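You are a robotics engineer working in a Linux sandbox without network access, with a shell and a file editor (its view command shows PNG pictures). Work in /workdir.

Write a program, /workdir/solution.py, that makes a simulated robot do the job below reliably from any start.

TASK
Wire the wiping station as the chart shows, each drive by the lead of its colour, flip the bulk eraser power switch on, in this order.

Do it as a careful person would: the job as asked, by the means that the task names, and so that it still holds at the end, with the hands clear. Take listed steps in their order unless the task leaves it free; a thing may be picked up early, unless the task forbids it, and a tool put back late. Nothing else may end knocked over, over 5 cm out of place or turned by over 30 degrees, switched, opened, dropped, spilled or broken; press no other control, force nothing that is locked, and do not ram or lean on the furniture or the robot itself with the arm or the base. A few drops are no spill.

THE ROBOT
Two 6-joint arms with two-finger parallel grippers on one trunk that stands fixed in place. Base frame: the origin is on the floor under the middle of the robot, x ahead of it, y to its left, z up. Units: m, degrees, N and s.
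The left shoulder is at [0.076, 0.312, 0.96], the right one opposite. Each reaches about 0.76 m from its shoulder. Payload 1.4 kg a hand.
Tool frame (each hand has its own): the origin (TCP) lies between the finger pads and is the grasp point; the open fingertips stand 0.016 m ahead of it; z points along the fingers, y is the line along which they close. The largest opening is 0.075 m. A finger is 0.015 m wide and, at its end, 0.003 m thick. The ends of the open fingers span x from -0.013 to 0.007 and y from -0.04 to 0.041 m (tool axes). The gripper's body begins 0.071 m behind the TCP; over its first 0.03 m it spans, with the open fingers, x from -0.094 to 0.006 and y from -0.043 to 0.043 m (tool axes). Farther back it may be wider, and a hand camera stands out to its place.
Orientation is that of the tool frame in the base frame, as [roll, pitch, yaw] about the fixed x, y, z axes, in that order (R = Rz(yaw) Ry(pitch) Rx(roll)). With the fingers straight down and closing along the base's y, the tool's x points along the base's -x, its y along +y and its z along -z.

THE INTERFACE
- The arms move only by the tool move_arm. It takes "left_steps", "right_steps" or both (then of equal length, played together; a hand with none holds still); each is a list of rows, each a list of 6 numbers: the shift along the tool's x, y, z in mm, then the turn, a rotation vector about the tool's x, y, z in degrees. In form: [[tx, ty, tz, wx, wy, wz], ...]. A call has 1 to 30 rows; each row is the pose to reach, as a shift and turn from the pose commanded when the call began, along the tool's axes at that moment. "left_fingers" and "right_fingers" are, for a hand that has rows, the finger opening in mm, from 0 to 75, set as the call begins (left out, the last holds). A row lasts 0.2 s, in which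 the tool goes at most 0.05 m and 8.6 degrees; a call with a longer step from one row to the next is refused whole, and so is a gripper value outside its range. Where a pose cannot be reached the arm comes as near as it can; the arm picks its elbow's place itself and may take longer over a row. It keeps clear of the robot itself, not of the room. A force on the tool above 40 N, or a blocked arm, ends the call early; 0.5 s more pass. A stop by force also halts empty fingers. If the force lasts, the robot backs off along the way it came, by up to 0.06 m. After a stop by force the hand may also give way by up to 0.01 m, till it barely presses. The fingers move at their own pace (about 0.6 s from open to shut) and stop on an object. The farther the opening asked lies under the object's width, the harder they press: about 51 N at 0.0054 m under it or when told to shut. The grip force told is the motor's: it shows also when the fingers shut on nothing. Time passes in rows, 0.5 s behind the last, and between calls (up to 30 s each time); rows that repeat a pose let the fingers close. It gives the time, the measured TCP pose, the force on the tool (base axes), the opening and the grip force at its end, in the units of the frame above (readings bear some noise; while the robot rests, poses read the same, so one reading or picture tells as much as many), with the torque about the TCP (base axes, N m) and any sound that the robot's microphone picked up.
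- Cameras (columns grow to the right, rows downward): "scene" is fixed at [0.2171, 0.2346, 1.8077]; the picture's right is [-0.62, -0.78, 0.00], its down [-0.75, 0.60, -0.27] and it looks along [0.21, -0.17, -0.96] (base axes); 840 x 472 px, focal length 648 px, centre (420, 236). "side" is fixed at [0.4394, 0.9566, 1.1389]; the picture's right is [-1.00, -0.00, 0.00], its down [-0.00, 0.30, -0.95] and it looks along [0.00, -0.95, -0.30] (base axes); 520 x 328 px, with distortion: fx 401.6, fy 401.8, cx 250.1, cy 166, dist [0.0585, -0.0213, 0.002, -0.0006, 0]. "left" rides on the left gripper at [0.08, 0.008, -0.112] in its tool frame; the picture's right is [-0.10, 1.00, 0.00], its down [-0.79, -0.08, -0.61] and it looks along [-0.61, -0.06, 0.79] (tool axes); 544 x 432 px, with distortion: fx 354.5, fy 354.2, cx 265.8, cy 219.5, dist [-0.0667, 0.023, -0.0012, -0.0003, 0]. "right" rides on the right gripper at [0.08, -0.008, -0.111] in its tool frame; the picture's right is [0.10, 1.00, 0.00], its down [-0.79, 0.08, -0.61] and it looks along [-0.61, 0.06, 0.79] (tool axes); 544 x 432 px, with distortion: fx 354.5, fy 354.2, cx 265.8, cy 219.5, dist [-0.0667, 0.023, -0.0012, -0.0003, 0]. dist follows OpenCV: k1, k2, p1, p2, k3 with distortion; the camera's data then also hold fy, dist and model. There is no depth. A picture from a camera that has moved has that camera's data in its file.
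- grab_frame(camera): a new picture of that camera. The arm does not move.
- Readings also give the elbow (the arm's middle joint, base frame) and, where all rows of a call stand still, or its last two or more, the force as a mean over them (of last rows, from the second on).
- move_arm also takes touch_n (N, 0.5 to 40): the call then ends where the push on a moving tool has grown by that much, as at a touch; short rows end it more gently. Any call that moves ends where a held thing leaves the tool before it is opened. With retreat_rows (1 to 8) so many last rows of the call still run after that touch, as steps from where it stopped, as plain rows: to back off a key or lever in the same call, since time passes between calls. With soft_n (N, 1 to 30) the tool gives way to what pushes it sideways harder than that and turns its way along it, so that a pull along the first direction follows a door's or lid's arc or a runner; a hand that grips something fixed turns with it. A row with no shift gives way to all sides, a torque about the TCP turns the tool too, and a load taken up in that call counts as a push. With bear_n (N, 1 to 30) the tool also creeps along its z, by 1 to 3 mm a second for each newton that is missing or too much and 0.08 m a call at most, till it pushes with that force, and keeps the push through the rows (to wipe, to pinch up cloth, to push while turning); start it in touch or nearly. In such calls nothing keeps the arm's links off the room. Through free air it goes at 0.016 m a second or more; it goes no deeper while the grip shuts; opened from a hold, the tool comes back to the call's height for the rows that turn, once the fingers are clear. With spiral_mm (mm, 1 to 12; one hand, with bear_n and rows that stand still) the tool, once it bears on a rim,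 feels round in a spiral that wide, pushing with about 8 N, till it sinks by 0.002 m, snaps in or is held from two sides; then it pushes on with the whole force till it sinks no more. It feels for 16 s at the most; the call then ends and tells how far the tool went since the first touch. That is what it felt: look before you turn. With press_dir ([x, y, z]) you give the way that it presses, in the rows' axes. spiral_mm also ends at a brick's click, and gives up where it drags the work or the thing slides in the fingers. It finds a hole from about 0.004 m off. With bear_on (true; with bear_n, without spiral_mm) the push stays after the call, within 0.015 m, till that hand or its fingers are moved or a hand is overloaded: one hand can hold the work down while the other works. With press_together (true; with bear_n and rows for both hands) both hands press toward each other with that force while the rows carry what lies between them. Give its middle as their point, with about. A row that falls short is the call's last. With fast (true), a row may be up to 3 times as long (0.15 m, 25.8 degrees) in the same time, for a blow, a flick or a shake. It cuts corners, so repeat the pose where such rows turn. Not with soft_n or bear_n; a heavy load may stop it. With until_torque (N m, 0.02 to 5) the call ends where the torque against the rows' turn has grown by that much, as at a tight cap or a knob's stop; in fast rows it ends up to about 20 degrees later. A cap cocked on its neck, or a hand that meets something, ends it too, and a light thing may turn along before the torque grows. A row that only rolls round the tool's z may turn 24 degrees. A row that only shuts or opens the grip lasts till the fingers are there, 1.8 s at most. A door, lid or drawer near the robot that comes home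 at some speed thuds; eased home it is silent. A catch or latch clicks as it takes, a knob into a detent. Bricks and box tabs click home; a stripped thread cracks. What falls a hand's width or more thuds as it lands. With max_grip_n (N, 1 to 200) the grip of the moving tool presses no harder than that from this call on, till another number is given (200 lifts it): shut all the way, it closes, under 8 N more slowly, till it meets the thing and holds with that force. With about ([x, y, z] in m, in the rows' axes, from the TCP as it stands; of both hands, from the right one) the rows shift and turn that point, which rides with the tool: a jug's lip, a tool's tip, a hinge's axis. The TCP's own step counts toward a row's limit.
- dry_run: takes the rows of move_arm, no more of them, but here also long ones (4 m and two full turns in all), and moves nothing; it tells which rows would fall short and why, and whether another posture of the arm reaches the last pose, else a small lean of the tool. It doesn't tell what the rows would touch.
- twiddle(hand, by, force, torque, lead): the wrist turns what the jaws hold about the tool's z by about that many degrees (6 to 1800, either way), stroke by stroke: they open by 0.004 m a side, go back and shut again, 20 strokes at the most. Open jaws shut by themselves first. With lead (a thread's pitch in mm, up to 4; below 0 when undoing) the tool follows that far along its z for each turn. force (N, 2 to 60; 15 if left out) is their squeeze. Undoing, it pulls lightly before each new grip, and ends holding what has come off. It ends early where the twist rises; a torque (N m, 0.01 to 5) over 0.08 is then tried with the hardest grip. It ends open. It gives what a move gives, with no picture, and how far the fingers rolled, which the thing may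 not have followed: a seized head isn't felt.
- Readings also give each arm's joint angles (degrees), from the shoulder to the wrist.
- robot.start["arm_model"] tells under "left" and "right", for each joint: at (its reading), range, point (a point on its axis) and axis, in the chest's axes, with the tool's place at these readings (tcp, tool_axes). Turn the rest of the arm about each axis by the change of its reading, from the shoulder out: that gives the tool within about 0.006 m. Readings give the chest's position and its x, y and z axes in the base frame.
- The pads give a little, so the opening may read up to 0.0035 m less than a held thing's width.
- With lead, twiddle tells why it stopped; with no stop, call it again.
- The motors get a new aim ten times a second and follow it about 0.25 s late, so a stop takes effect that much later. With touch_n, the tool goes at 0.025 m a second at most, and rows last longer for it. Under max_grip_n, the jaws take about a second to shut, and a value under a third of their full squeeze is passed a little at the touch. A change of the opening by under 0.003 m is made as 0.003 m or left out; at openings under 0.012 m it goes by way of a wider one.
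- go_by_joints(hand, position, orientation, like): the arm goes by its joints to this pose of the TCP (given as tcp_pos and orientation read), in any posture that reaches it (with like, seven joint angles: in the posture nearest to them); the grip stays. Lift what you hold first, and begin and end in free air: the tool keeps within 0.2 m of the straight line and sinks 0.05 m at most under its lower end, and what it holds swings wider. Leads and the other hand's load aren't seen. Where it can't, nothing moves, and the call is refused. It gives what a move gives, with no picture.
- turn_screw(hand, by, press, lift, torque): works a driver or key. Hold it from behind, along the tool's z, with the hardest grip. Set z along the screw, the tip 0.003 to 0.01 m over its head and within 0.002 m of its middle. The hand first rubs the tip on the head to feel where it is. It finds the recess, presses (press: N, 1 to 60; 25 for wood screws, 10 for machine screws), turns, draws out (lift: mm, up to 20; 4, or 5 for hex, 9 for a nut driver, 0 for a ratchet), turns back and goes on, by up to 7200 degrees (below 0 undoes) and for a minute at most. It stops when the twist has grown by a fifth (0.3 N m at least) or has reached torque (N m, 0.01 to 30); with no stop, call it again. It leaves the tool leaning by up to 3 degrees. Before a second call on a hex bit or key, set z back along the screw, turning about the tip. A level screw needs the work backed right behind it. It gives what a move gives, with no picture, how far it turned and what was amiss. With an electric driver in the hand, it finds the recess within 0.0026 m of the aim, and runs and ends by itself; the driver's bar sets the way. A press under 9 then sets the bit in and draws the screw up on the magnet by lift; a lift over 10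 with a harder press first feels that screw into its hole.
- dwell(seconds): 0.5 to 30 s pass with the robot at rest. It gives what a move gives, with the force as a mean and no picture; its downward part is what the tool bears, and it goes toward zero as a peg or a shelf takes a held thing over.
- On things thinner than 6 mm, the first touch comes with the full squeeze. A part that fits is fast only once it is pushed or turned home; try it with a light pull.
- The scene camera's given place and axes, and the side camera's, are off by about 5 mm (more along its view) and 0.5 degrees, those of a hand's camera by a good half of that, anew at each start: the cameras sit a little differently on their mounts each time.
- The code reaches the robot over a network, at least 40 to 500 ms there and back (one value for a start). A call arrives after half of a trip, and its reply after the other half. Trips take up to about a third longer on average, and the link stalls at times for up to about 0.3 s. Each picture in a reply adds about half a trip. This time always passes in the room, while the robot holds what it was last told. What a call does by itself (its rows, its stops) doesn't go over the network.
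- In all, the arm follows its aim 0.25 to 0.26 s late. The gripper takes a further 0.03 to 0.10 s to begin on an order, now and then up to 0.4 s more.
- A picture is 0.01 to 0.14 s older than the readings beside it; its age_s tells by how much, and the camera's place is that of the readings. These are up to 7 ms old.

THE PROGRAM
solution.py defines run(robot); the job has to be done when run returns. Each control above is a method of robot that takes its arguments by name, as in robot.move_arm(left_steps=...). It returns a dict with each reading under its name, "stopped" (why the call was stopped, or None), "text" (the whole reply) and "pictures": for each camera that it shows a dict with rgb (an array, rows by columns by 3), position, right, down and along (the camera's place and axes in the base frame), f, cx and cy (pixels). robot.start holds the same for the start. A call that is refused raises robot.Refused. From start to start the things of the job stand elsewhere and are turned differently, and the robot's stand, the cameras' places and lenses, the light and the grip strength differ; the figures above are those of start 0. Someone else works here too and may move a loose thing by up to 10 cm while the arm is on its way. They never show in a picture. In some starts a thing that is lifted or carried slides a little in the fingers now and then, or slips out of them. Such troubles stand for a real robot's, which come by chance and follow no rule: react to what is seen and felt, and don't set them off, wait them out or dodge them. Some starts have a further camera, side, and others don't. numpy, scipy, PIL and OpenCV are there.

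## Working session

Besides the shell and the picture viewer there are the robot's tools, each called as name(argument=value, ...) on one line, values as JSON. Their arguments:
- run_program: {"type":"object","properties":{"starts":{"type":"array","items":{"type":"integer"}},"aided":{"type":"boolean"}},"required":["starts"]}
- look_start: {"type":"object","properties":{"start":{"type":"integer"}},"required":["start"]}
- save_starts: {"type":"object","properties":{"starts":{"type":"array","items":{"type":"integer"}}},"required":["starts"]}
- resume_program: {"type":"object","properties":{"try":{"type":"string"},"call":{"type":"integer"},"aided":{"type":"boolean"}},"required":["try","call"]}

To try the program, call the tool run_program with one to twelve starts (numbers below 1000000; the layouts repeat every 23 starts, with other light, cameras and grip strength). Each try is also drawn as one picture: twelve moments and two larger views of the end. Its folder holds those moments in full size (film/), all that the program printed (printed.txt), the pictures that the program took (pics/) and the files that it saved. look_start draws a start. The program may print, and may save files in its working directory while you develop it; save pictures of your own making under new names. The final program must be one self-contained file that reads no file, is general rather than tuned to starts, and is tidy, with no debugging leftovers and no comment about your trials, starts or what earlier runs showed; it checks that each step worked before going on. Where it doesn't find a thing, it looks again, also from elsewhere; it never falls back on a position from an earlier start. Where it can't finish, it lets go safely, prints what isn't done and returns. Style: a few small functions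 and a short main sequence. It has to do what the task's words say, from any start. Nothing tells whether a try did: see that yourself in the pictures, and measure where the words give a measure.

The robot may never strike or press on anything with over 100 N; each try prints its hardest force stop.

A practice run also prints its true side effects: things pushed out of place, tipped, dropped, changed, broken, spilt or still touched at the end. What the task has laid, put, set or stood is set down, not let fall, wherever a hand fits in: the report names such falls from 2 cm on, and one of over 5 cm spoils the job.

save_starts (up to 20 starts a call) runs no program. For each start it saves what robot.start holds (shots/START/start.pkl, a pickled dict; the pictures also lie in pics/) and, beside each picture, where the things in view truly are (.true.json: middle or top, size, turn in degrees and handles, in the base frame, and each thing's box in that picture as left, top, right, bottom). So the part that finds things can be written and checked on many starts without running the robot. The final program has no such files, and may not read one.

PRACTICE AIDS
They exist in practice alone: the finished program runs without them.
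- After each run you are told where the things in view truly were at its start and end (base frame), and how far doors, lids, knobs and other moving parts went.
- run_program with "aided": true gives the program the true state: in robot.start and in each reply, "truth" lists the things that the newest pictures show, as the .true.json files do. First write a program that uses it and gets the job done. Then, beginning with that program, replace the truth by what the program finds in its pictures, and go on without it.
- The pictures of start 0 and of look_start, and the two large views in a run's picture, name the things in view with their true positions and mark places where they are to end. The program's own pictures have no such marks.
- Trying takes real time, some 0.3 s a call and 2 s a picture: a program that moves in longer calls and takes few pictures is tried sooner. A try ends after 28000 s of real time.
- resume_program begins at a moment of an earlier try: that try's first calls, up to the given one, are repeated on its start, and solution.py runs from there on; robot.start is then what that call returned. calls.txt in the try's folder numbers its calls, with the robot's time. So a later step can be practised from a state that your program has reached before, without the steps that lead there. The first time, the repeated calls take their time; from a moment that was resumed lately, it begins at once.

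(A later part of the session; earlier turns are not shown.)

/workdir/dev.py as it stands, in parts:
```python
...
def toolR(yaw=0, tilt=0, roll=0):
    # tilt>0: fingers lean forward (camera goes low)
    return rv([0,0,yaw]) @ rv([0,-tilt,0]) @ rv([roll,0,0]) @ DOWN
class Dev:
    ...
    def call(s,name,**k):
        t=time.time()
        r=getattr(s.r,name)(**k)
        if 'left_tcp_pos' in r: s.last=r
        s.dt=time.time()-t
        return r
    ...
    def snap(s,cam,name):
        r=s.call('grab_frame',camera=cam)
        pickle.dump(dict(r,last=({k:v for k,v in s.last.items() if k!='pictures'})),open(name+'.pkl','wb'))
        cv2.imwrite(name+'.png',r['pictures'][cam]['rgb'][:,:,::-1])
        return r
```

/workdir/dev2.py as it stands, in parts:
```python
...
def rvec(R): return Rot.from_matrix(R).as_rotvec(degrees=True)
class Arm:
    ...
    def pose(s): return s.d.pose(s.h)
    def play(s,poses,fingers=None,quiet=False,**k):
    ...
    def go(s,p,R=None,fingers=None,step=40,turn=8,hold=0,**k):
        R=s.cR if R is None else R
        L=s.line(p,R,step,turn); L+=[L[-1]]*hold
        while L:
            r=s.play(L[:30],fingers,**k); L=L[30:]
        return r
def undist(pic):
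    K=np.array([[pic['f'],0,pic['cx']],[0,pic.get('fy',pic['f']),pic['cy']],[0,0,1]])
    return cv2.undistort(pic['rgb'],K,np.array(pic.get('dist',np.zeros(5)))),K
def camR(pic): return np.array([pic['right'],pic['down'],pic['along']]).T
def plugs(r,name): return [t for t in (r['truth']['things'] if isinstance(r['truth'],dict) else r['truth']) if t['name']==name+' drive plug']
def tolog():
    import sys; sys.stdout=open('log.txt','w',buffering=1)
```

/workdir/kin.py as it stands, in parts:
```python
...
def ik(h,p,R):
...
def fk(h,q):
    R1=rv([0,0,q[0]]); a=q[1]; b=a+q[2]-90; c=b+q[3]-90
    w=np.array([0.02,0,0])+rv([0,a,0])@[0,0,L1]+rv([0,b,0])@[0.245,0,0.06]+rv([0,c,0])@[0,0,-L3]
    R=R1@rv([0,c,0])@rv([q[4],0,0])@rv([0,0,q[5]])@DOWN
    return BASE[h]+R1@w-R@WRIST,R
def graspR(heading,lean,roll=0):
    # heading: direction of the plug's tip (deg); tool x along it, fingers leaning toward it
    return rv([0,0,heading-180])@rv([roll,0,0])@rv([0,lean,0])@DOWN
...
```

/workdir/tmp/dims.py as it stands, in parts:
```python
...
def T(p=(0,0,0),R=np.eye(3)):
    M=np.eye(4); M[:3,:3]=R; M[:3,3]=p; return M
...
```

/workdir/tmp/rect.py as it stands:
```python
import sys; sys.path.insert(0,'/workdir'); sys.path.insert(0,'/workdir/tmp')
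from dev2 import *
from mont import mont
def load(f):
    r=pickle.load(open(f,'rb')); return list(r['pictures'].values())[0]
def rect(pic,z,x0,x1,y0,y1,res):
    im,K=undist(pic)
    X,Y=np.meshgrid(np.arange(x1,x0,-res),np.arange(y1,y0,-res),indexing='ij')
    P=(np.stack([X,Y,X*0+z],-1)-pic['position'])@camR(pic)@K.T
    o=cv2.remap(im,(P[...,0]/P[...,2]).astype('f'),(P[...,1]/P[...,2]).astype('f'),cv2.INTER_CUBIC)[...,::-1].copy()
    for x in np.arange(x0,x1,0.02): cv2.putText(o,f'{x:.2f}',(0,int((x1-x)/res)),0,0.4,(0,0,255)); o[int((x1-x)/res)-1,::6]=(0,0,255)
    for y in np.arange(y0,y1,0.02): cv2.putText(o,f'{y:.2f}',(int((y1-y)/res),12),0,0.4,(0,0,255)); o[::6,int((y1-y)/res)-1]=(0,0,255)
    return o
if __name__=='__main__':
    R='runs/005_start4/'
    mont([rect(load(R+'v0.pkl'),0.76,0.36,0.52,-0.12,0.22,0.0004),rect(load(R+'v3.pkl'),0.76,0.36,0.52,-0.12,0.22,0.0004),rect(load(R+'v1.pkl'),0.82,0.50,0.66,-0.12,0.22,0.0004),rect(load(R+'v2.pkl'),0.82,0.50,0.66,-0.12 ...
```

View /workdir/tmp/a.png

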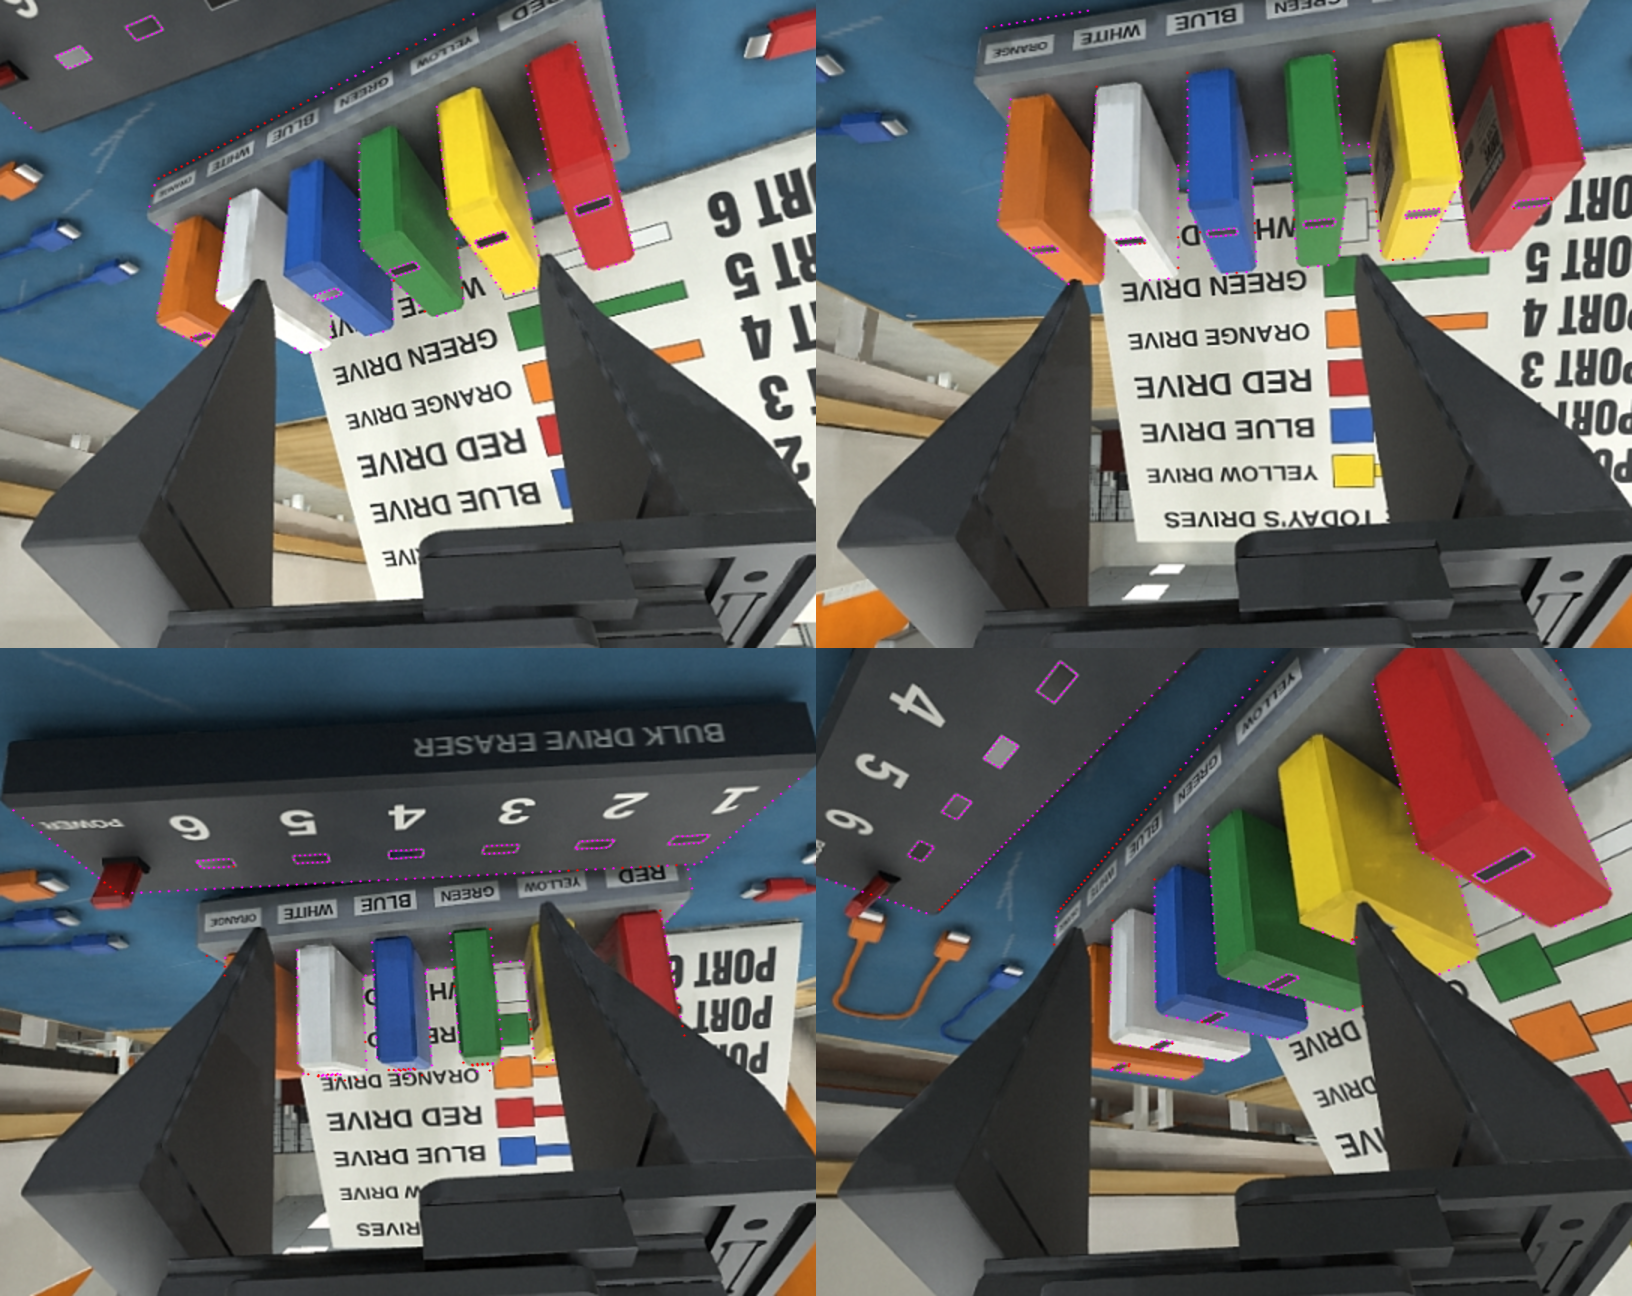

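```bash
cd /workdir
cat >> dev2.py <<'E'
B=np.array([0.45,1.1,1.0,1.1,0.9,1.2]); SG=np.array([1,1,-1,1,1,1])
def settle(A,p,R):
    q=ik(A.h,np.array(p),R); amps=np.repeat(np.linspace(1.4,0.6,5)*np.resize([1,-1],5),2)
    return A.play([fk(A.h,q)]+[fk(A.h,q+a*B*SG) for a in amps]+[fk(A.h,q)],fast=True)
def swing(A,p,R,fingers=None):
    q0=ik(A.h,A.cp,A.cR); q1=ik(A.h,np.array(p,float),R); n=1
    while True:
        L=[fk(A.h,q0+(q1-q0)*i/n) for i in range(n+1)]
        if all(np.linalg.norm(a[0]-b[0])<.047 and np.linalg.norm(rvec(a[1].T@b[1]))<8.2 for a,b in zip(L,L[1:])): break
        n+=1
    L=L[1:]
    while L: r=A.play(L[:30],fingers); L=L[30:]
    return r
def sync(A):
    p,R=A.pose(); A.d.call('go_by_joints',hand=A.h,position=list(p),orientation=list(Rot.from_matrix(R).as_euler('xyz',degrees=True))); A.cp,A.cR=p,R
def jac(h,q):
    p,R=fk(h,q); J=[]
    for e in np.eye(6):
        p2,R2=fk(h,q+e*1e-3); J.append(np.r_[(p2-p)/np.radians(1e-3),rvec(R2@R.T)/1e-3])
    return np.array(J).T
def find(pic,guess):
    im,K=undist(pic); hsv=cv2.cvtColor(im,cv2.COLOR_RGB2HSV)
    m=((hsv[...,0]>45)&(hsv[...,0]<80)&(hsv[...,1]>80)).astype(np.uint8)
    m=cv2.morphologyEx(m,cv2.MORPH_OPEN,np.ones((17,17),np.uint8))
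    n,l,st,c=cv2.connectedComponentsWithStats(m); out=[]
    for u in c[1:]:
        ray=camR(pic)@np.linalg.inv(K)@np.r_[u,1]; out.append(pic['position']+ray*(0.748-pic['position'][2])/ray[2])
    return min(out,key=lambda p:np.linalg.norm(p-guess))
def held(A,name,col='green'):
    r=A.d.snap(A.h,name); t=min(plugs(r,col),key=lambda t:np.linalg.norm(t['centre']-A.pose()[0]))
    print('   plug',t['centre'],t['yaw'],t['tilt'],'in tool',(A.pose()[1].T@(t['centre']-A.pose()[0])*1000).round(1),'tool',Rot.from_matrix(A.pose()[1]@DOWN).as_euler('ZXY',degrees=True).round(1)); return np.array(t['centre'])
E
cat > solution.py <<'E'
import sys, os
sys.path.insert(0,'/workdir')
from dev2 import *
def run(robot):
    tolog()
    d=Dev(robot); L=Arm(d,'left'); Rr=Arm(d,'right')
    swing(Rr,[0.30,-0.30,1.0],toolR(0,10))
    g=np.array([0.458,0.29,0.745])
    R=graspR(-90,36)
    swing(L,[0.46,0.29,0.85],R,fingers=32)
    L.go(g+[0,0,0.03],R); settle(L,L.cp,L.cR); r=d.snap('left','g0')
    tip=R@[0,0,0.012]
    c=find(r['pictures']['left'],g)
    L.go(np.r_[(c-tip)[:2]+[0,0.003],0.73],touch_n=4,step=10)
    L.go(L.cp,fingers=0,hold=3); held(L,'g1')
    L.go(L.cp+[0,0,0.1]); sync(L); held(L,'g2')
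    swing(L,[0.50,0.15,0.95],toolR(4,54))
    for name,S,yaw in (('d',np.array([0.5864,0.0659,0.845]),4),('h',np.array([0.4758,-0.0019,0.769]),-5)):
        L.go(S+[-0.01,0,0.06],toolR(yaw,54)); c=held(L,name+'0')
        settle(L,L.cp+(L.pose()[0]-L.cp)+S+[0,0,0.0215+0.012]-c,L.cR); c=held(L,name+'1')
        settle(L,L.cp+S+[0,0,0.0215+0.005]-c,L.cR); c=held(L,name+'2')
        dn=L.cR.T@[0,0,-1]
        r=L.play([(L.cp,L.cR)]*3,bear_n=15,spiral_mm=5,press_dir=list(dn)); print(r['text']); held(L,name+'3'); d.snap('side',name+'s')
        r=d.call('dwell',seconds=0.5);held(L,name+'4')
        L.go(L.cp+[0,0,0.06],step=10); held(L,name+'5'); sync(L)
        L.go([0.47,0.0,0.92])
E
```

```text
(no output)
```

run_program(starts=[4], aided=true)

```text
start 4: the program ran to its end; ended at 79 s after 42 calls; force stops 0; side effects: wiping green lead a is still touched; picture: runs/008_start4/film.png
truly, at the start (base frame, m): red drive lead middle [0.599, 0.374, 0.743]; red drive plug middle [0.564, 0.275, 0.745], turned 174.0 degrees; red drive plug middle [0.614, 0.27, 0.745], turned 174.0 degrees; yellow drive lead middle [0.393, 0.376, 0.743]; yellow drive plug middle [0.361, 0.275, 0.745], turned 176.0 degrees; yellow drive plug middle [0.411, 0.272, 0.745], turned 176.0 degrees; green drive lead middle [0.481, 0.391, 0.743]; green drive plug middle [0.458, 0.288, 0.745], turned -180.0 degrees; green drive plug middle [0.508, 0.289, 0.745], turned -180.0 degrees; blue drive lead middle [0.607, -0.291, 0.743]; blue drive plug middle [0.578, -0.19, 0.745], turned 3.0 degrees; blue drive plug middle [0.628, -0.188, 0.745], turned 3.0 degrees; white drive lead middle [0.35, -0.23, 0.743]; white drive plug middle [0.343, -0.125, 0.745], turned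 -10.0 degrees; white drive plug middle [0.393, -0.134, 0.745], turned -10.0 degrees; orange drive lead middle [0.514, -0.268, 0.743]
truly, at the end (base frame, m): red drive lead middle [0.599, 0.374, 0.743]; red drive plug middle [0.564, 0.275, 0.745], turned 174.0 degrees; red drive plug middle [0.614, 0.27, 0.745], turned 174.0 degrees; yellow drive lead middle [0.393, 0.376, 0.743]; yellow drive plug middle [0.361, 0.275, 0.745], turned 176.0 degrees; yellow drive plug middle [0.411, 0.272, 0.745], turned 176.0 degrees; green drive lead middle [0.549, 0.085, 0.874]; green drive plug middle [0.48, -0.006, 0.911], turned 90.0 degrees; green drive plug middle [0.665, 0.132, 0.754], turned -87.0 degrees; blue drive lead middle [0.607, -0.291, 0.743]; blue drive plug middle [0.578, -0.19, 0.745], turned 3.0 degrees; blue drive plug middle [0.628, -0.188, 0.745], turned 3.0 degrees; white drive lead middle [0.35, -0.23, 0.743]; white drive plug middle [0.343, -0.125, 0.745], turned -10.0 degrees; white drive plug middle [0.393, -0.134, 0.745], turned -10.0 degrees; orange drive lead middle [0.514, -0.268, 0.743]
```

```bash
cd /workdir; cat runs/008*/log.txt | grep -v "^right_\|^chest\|^left_[egj]\|^left joints" | sed 's/stop=None//; s/left //' | cut -c1-400
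```

```text
right t=1.8 p=[ 0.2968 -0.2991  1.0008] m-c=[-3.2  0.9  0.8] rot=[ 0.1  1.2 -2. ] F=[3.3, 0.0, 2.0] w=0.0749 dJ=[ 0.   0.5 -0.5  1.3 -0.2 -2. ] 
t=5.0 p=[0.4513 0.2942 0.8512] m-c=[-8.7  4.2  1.2] rot=[ 1.2 -0.  -1.9] F=[-6.6, -1.7, 0.9] w=0.0317 dJ=[ 0.5 -0.9  0.7  1.2  1.6 -2.4] 
t=5.9 p=[0.4531 0.2924 0.7807] m-c=[-4.9  2.4  5.7] rot=[ 0.4  0.7 -0.3] F=[-0.7, 0.5, 0.9] w=0.0317 dJ=[ 0.4 -1.   0.3  1.7  0.8 -0.6] 
t=8.9 p=[0.4581 0.2905 0.7759] m-c=[0.1 0.5 0.9] rot=[-0.   0.2  0.2] F=[2.7, 0.4, -1.0] w=0.0317 dJ=[ 0.1 -0.1  0.   0.2  0.1  0.2] 
t=10.9 p=[0.4572 0.2911 0.7581] m-c=[ 2.3 -5.4 28.1] rot=[-0.1  0.1  0.1] F=[0.8, -0.1, -0.6] w=0.0317 dJ=[-0.8 -4.4  0.9  2.8 -0.3  1.1] stop=stopped in row 4 (left hand): the force on the tool changed by as much as was asked; the commanded pose now lies on the row's line, as far along as the tool got
    ["joints allow a turn about the tool's z of: [190.0, -40.0]", "stopped in row 4 (left hand): the force on the tool changed by as much as was asked; the commanded pose now lies on the row's line, as far along as the tool got"]
t=12.5 p=[0.457  0.2913 0.7583] m-c=[-0.2  0.2  0.2] rot=[-0.  -0.   0.1] F=[0.6, -0.1, -0.3] w=0.0161 dJ=[ 0.1 -0.   0.1  0.1  0.   0.1] 
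   plug [0.459, 0.289, 0.745] -178.0 90 in tool [-6.  -2.  12.1] tool [90.2  0.1 36.1]
t=13.8 p=[0.4585 0.2911 0.8503] m-c=[ 1.3  0.  -7.8] rot=[ 0.1 -0.1 -0. ] F=[0.0, 0.1, -1.8] w=0.0161 dJ=[-0.   0.9  0.3 -1.4  0.   0.2] 
   plug [0.457, 0.288, 0.837] -178.0 90 in tool [-6.2 -1.6 12.2] tool [90.2  0.8 36.3]
t=18.9 p=[0.4981 0.1482 0.9401] m-c=[-1.9 -1.8 -9.9] rot=[-0.8  2.3 -0.1] F=[5.5, -1.7, 0.7] w=0.0161 dJ=[ 0.2  1.2 -0.8  1.7 -1.3  1.2] 
t=20.2 p=[0.576  0.0683 0.9091] m-c=[-0.4  2.4  4.1] rot=[-0.7 -0.5 -0.8] F=[-5.5, 5.1, -0.6] w=0.0161 dJ=[ 0.4 -1.3  1.7 -1.5 -1.2 -0.7] 
   plug [0.586, 0.07, 0.907] 95.0 3 in tool [-4.2  1.2  9.4] tool [  3.2  -0.7 -54.5]
t=23.3 p=[0.5729 0.0662 0.8718] m-c=[-3.5  2.  -8.8] rot=[0.7 1.  0.1] F=[-1.5, -0.1, -2.8] w=0.0161 dJ=[ 0.   0.5  0.5  0.2  0.1 -0. ] 
   plug [0.582, 0.065, 0.869] 95.0 2 in tool [-3.2 -1.9  8.9] tool [  4.1   0.7 -53. ]
t=26.4 p=[0.5777 0.0665 0.878 ] m-c=[-3.1  1.4 -5.1] rot=[0.3 0.6 0.1] F=[-2.6, 0.4, -1.5] w=0.0161 dJ=[-0.   0.1  0.6  0.1  0.2  0.2] 
   plug [0.587, 0.067, 0.876] 96.0 2 in tool [-3.9 -0.2  8.7] tool [  4.1   0.4 -53.4]
t=41.1 p=[0.5938 0.0562 0.8552] m-c=[ 13.   -8.9 -27.9] rot=[-4.3 -7.9  0.5] F=[-0.4, -0.2, 7.2] w=0.0161 dJ=[ -0.3   3.5   7.4 -19.8   0.9   0.2] 
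    ["joints allow a turn about the tool's z of: [140.0, -90.0]", 'the left tool went since the first touch: [-0.0004, -0.0029, -0.0087]']
t: 41.1
left_tcp_pos: [0.5938, 0.0562, 0.8552]
left_orientation: [-169.8, 61.2, -166.9]
left_ft_force: [-0.4, -0.2, 7.2]
left_mean force: [-0.93, 0.08, 6.21]
left_wrist_torque: [0.05, 0.04, -0.05]
the tool went since the first touch: [-0.0004, -0.0029, -0.0087]
   plug [0.604, 0.056, 0.858] 95.0 11 in tool [-7.2 -1.2  7.6] tool [  4.1  -4.9 -61.6]
   plug [0.604, 0.056, 0.858] 95.0 11 in tool [-7.2 -1.1  7.6] tool [  4.2  -4.9 -61.6]
t=44.4 p=[0.5847 0.0554 0.8587] m-c=[ -9.1  -0.8 -56.5] rot=[ 2.2  5.7 -1.2] F=[2.5, -1.3, -1.7] w=0.0161 dJ=[-0.1  5.5  0.   0.7 -1.4  0.2] 
   plug [0.594, 0.054, 0.857] 94.0 5 in tool [-3.7 -1.9  8.6] tool [  3.3  -2.3 -56.1]
t=46.7 p=[ 0.4744 -0.009   0.9171] m-c=[ 4.4 -9.  -2.9] rot=[-0.6  0.  -1.7] F=[5.1, -4.6, -0.1] w=0.0161 dJ=[ 0.1  1.4 -1.2 -1.3 -1.5 -1. ] 
t=47.9 p=[0.4601 0.0026 0.8303] m-c=[-5.7  4.5  1.3] rot=[0.9 1.  1. ] F=[-0.1, -0.8, 1.1] w=0.0161 dJ=[-0.3 -0.9  0.1  2.9  0.8  1.2] 
   plug [0.469, -0.002, 0.83] 87.0 2 in tool [-5.4 -4.   7.5] tool [ -4.    0.8 -52.9]
t=51.0 p=[0.464  0.0054 0.797 ] m-c=[-2.9  2.7 -5.8] rot=[0.5 0.7 0.2] F=[0.2, -0.9, -1.0] w=0.0161 dJ=[-0.1  0.5  0.3  0.2  0.1  0.3] 
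   plug [0.473, 0.005, 0.795] 87.0 2 in tool [-3.8  0.3  8.4] tool [ -4.8   0.5 -53.3]
t=54.0 p=[ 0.4667 -0.0023  0.8006] m-c=[-3.   1.9 -2.7] rot=[0.3 0.4 0. ] F=[-0.9, 0.7, 0.1] w=0.0161 dJ=[-0.  -0.   0.6 -0.   0.   0.1] 
   plug [0.476, -0.004, 0.799] 86.0 2 in tool [-4.3 -0.9  8.5] tool [ -5.    0.3 -53.6]
t=72.9 p=[ 0.4589 -0.0046  0.7844] m-c=[-10.8  -0.4 -18.9] rot=[ -9.2 -10.3   5.8] F=[4.2, -1.0, 8.2] w=0.0161 dJ=[ -2.7   4.2  10.8 -25.7   7.2   5.5] 
    ["joints allow a turn about the tool's z of: [150.0, -80.0]", 'the left tool went since the first touch: [-0.0075, 0.0029, -0.0028]']
t: 72.9
left_tcp_pos: [0.4589, -0.0046, 0.7844]
left_orientation: [-160.1, 63.3, -162.1]
left_ft_force: [4.2, -1.0, 8.2]
left_mean force: [-4.87, 1.74, 8.83]
left_wrist_torque: [0.03, -0.15, -0.03]
the tool went since the first touch: [-0.0075, 0.0029, -0.0028]
   plug [0.472, -0.003, 0.789] 91.0 16 in tool [-9.9  0.9  9.8] tool [ -0.   -8.8 -64.7]
   plug [0.472, -0.003, 0.789] 91.0 16 in tool [-9.9  0.9  9.8] tool [ -0.   -8.8 -64.7]
t=76.3 p=[0.4386 0.0071 0.7902] m-c=[-20.3  11.7 -54.2] rot=[ 6.3  7.3 -1.7] F=[1.8, -0.7, -0.7] w=0.0161 dJ=[-0.3  5.1 -0.1  4.6 -1.8  0. ] 
   plug [0.449, 0.008, 0.79] 90.0 6 in tool [-5.5  1.1  8.8] tool [ -1.   -2.5 -57.3]
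t=78.6 p=[ 0.4719 -0.0044  0.9134] m-c=[ 1.9 -4.4 -6.6] rot=[-0.6 -0.8  0.4] F=[-0.8, 0.1, -2.6] w=0.0161 dJ=[-0.3  1.2  0.4 -2.3  0.6  0.5] 
```

```bash
cd /workdir
cat > solution.py <<'E'
import sys, os
sys.path.insert(0,'/workdir')
from dev2 import *
def run(robot):
    tolog()
    d=Dev(robot); rng=np.random.default_rng(0); data=[]
    for h,p in (('left',[0.57,0.08,0.93]),('right',[0.42,-0.05,0.84])):
        L=Arm(d,h); swing(L,p,toolR(0,52)); q0=ik(h,L.cp,L.cR)
        for k in range(10):
            if k%2==0: s=rng.choice([-1,1],6)
            else: s=-s
            q=q0+s*np.array([1,1.8,1.8,2.5,2.5,3])
            L.play([fk(h,q0),fk(h,q),fk(h,q)],fast=True,quiet=True); q1=ik(h,*L.pose())
            r=d.call('dwell',seconds=0.8); q2=ik(h,*L.pose())
            F=r.get(h+'_mean force',r[h+'_ft_force']); tau=jac(h,q2).T@np.r_[F,r[h+'_wrist_torque']]
            data.append((h,s,q,q1,q2,tau))
        swing(L,[0.3,0.3 if h=='left' else -0.3,1.0],toolR(0,30))
    pickle.dump(data,open('data.pkl','wb'))
E
```

```text
(no output)
```

run_program(starts=[4,7], aided=true)

```text
start 4: the program ran to its end; ended at 61 s after 44 calls; force stops 0; side effects: none; picture: runs/009_start4/film.png
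truly, at the start (base frame, m): red drive lead middle [0.599, 0.374, 0.743]; red drive plug middle [0.564, 0.275, 0.745], turned 174.0 degrees; red drive plug middle [0.614, 0.27, 0.745], turned 174.0 degrees; yellow drive lead middle [0.393, 0.376, 0.743]; yellow drive plug middle [0.361, 0.275, 0.745], turned 176.0 degrees; yellow drive plug middle [0.411, 0.272, 0.745], turned 176.0 degrees; green drive lead middle [0.481, 0.391, 0.743]; green drive plug middle [0.458, 0.288, 0.745], turned -180.0 degrees; green drive plug middle [0.508, 0.289, 0.745], turned -180.0 degrees; blue drive lead middle [0.607, -0.291, 0.743]; blue drive plug middle [0.578, -0.19, 0.745], turned 3.0 degrees; blue drive plug middle [0.628, -0.188, 0.745], turned 3.0 degrees; white drive lead middle [0.35, -0.23, 0.743]; white drive plug middle [0.343, -0.125, 0.745], turned -10.0 degrees; white drive plug middle [0.393, -0.134, 0.745], turned -10.0 degrees; orange drive lead middle [0.514, -0.268, 0.743]
truly, at the end (base frame, m): red drive lead middle [0.599, 0.374, 0.743]; red drive plug middle [0.564, 0.275, 0.745], turned 174.0 degrees; red drive plug middle [0.614, 0.27, 0.745], turned 174.0 degrees; yellow drive lead middle [0.393, 0.376, 0.743]; yellow drive plug middle [0.361, 0.275, 0.745], turned 176.0 degrees; yellow drive plug middle [0.411, 0.272, 0.745], turned 176.0 degrees; green drive lead middle [0.481, 0.391, 0.743]; green drive plug middle [0.458, 0.288, 0.745], turned -180.0 degrees; green drive plug middle [0.508, 0.289, 0.745], turned -180.0 degrees; blue drive lead middle [0.607, -0.291, 0.743]; blue drive plug middle [0.578, -0.19, 0.745], turned 3.0 degrees; blue drive plug middle [0.628, -0.188, 0.745], turned 3.0 degrees; white drive lead middle [0.35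, -0.23, 0.743]; white drive plug middle [0.343, -0.125, 0.745], turned -10.0 degrees; white drive plug middle [0.393, -0.134, 0.745], turned -10.0 degrees; orange drive lead middle [0.514, -0.268, 0.743]

start 7: the program ran to its end; ended at 67 s after 44 calls; force stops 0; side effects: none; picture: runs/009_start7/film.png
truly, at the start (base frame, m): red drive lead middle [0.629, 0.344, 0.743]; red drive plug middle [0.574, 0.253, 0.745], turned 163.0 degrees; red drive plug middle [0.622, 0.238, 0.745], turned 163.0 degrees; yellow drive lead middle [0.354, 0.38, 0.743]; yellow drive plug middle [0.365, 0.275, 0.745], turned -160.0 degrees; yellow drive plug middle [0.412, 0.292, 0.745], turned -160.0 degrees; green drive lead middle [0.473, 0.394, 0.743]; green drive plug middle [0.453, 0.29, 0.745], turned -177.0 degrees; green drive plug middle [0.503, 0.292, 0.745], turned -177.0 degrees; blue drive lead middle [0.56, -0.248, 0.743]; blue drive plug middle [0.579, -0.144, 0.745], turned -24.0 degrees; blue drive plug middle [0.624, -0.165, 0.745], turned -25.0 degrees; white drive lead middle [0.386, -0.269, 0.743]; white drive plug middle [0.358, -0.168, 0.745], turned 1.0 degrees; white drive plug middle [0.408, -0.166, 0.745], turned 1.0 degrees; orange drive lead middle [0.517, -0.284, 0.744]
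truly, at the end (base frame, m): red drive lead middle [0.629, 0.344, 0.743]; red drive plug middle [0.574, 0.253, 0.745], turned 163.0 degrees; red drive plug middle [0.622, 0.238, 0.745], turned 163.0 degrees; yellow drive lead middle [0.354, 0.38, 0.743]; yellow drive plug middle [0.365, 0.275, 0.745], turned -160.0 degrees; yellow drive plug middle [0.412, 0.292, 0.745], turned -160.0 degrees; green drive lead middle [0.473, 0.394, 0.743]; green drive plug middle [0.453, 0.29, 0.745], turned -177.0 degrees; green drive plug middle [0.503, 0.292, 0.745], turned -177.0 degrees; blue drive lead middle [0.56, -0.248, 0.743]; blue drive plug middle [0.579, -0.144, 0.745], turned -24.0 degrees; blue drive plug middle [0.624, -0.165, 0.745], turned -25.0 degrees; white drive lead middle [0.386, -0.269, 0.743]; white drive plug middle [0.358, -0.168, 0.745], turned 1.0 degrees; white drive plug middle [0.408, -0.166, 0.745], turned 1.0 degrees; orange drive lead middle [0.517, -0.284, 0.744]
```

```bash
cd /workdir; python3 -c "
from dev2 import *
import glob
np.set_printoptions(precision=2)
for f in sorted(glob.glob('runs/009*/data.pkl')):
  D=pickle.load(open(f,'rb'))
  for h in ('left','right'):
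    s,q,q1,q2,tau=[np.array([d[i] for d in D if d[0]==h]) for i in range(1,6)]
    e=q2-q
    up=np.array([e[s[:,j]>0,j].mean() for j in range(6)]); dn=np.array([e[s[:,j]<0,j].mean() for j in range(6)])
    print(f,h,'b',(dn-up)/2,'bias',(dn+up)/2,'sd',np.array([np.std(e[:,j]-np.where(s[:,j]>0,up[j],dn[j])) for j in range(6)]),'creep',abs(q2-q1).mean(0))
    print('    K',np.array([np.polyfit(np.radians(e[:,j]),tau[:,j],1) for j in range(6)]).T)
  print(np.c_[s,e][:10])
"
```

```text
runs/009_start4/data.pkl left b [0.15 1.41 0.54 0.67 0.48 0.48] bias [-0.05 -0.04  0.19  0.23 -0.15 -0.01] sd [0.17 0.21 0.27 0.18 0.22 0.1 ] creep [0.01 0.03 0.05 0.16 0.11 0.12]
    K [[ 14.4   33.03  73.62 -19.44  -1.64   1.77]
 [ -0.05   0.16  -0.24   0.05  -0.05   0.01]]
runs/009_start4/data.pkl right b [0.19 0.99 0.58 0.73 0.68 0.44] bias [-0.03  0.08  0.13  0.13  0.06  0.01] sd [0.1  0.17 0.09 0.12 0.09 0.15] creep [0.02 0.02 0.04 0.09 0.13 0.14]
    K [[ 69.72  43.75  68.35 -12.39   6.62   4.14]
 [ -0.     0.08  -0.02   0.09  -0.01   0.01]]
[[ 1.   -1.   -1.    1.   -1.    1.   -0.31  0.88  0.79 -0.43  0.88 -0.53]
 [-1.    1.    1.   -1.    1.   -1.    0.11 -0.9  -0.41  0.76 -0.73  0.78]
 [-1.   -1.   -1.   -1.   -1.   -1.    0.07  1.17  0.61  0.82  0.79  0.36]
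 [ 1.    1.    1.    1.    1.    1.   -0.12 -1.04 -0.4  -0.54 -0.65 -0.23]
 [-1.   -1.   -1.    1.    1.    1.    0.23  1.3   0.83 -0.61 -0.59 -0.41]
 [ 1.    1.    1.   -1.   -1.   -1.   -0.32 -0.77 -0.55  1.06  0.63  0.39]
 [-1.    1.    1.   -1.   -1.    1.    0.02 -0.73 -0.54  0.85  0.81 -0.4 ]
 [ 1.   -1.   -1.    1.    1.   -1.   -0.23  0.82  0.71 -0.85 -0.5   0.47]
 [ 1.    1.   -1.    1.    1.    1.   -0.12 -1.08  0.62 -0.56 -0.63 -0.59]
 [-1.   -1.    1.   -1.   -1.   -1.    0.33  1.2  -0.33  0.82  0.6   0.27]]
runs/009_start7/data.pkl left b [0.17 1.22 0.78 0.82 0.67 0.47] bias [ 0.02  0.11  0.11  0.11 -0.02  0.01] sd [0.06 0.09 0.08 0.21 0.15 0.11] creep [0.02 0.03 0.08 0.19 0.11 0.14]
    K [[ 26.13  39.62  72.43 -30.78  -4.52   4.58]
 [ -0.04   0.17   0.08   0.16  -0.02  -0.01]]
runs/009_start7/data.pkl right b [0.19 0.97 0.55 0.87 0.71 0.69] bias [ 0.02  0.14 -0.04  0.15  0.11 -0.04] sd [0.09 0.14 0.26 0.31 0.09 0.11] creep [0.02 0.02 0.04 0.1  0.13 0.13]
    K [[69.95 42.74 52.19 -9.81  9.08  2.73]
 [ 0.   -0.05 -0.02 -0.    0.03 -0.  ]]
[[ 1.   -1.   -1.    1.   -1.    1.   -0.26  0.78  1.02 -1.05  0.84 -0.61]
 [-1.    1.    1.   -1.    1.   -1.    0.16 -0.76 -0.69  1.05 -0.76  0.53]
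 [-1.   -1.   -1.   -1.   -1.   -1.    0.16  1.27  0.37  0.82  0.64  0.7 ]
 [ 1.    1.    1.    1.    1.    1.   -0.31 -0.9  -0.48 -0.7  -0.56 -0.79]
 [-1.   -1.   -1.    1.    1.    1.    0.24  1.03  0.44 -0.53 -0.49 -0.75]
 [ 1.    1.    1.   -1.   -1.   -1.   -0.21 -0.87 -0.9   1.52  0.8   0.57]
 [-1.    1.    1.   -1.   -1.    1.    0.28 -0.85 -0.73  1.32  0.86 -0.89]
 [ 1.   -1.   -1.    1.    1.   -1.   -0.09  1.24  0.18 -0.52 -0.55  0.64]
 [ 1.    1.   -1.    1.    1.    1.    0.02 -0.78  0.55 -0.76 -0.66 -0.62]
 [-1.   -1.    1.   -1.   -1.   -1.    0.21  1.25 -0.19  0.4   0.93  0.83]]
```

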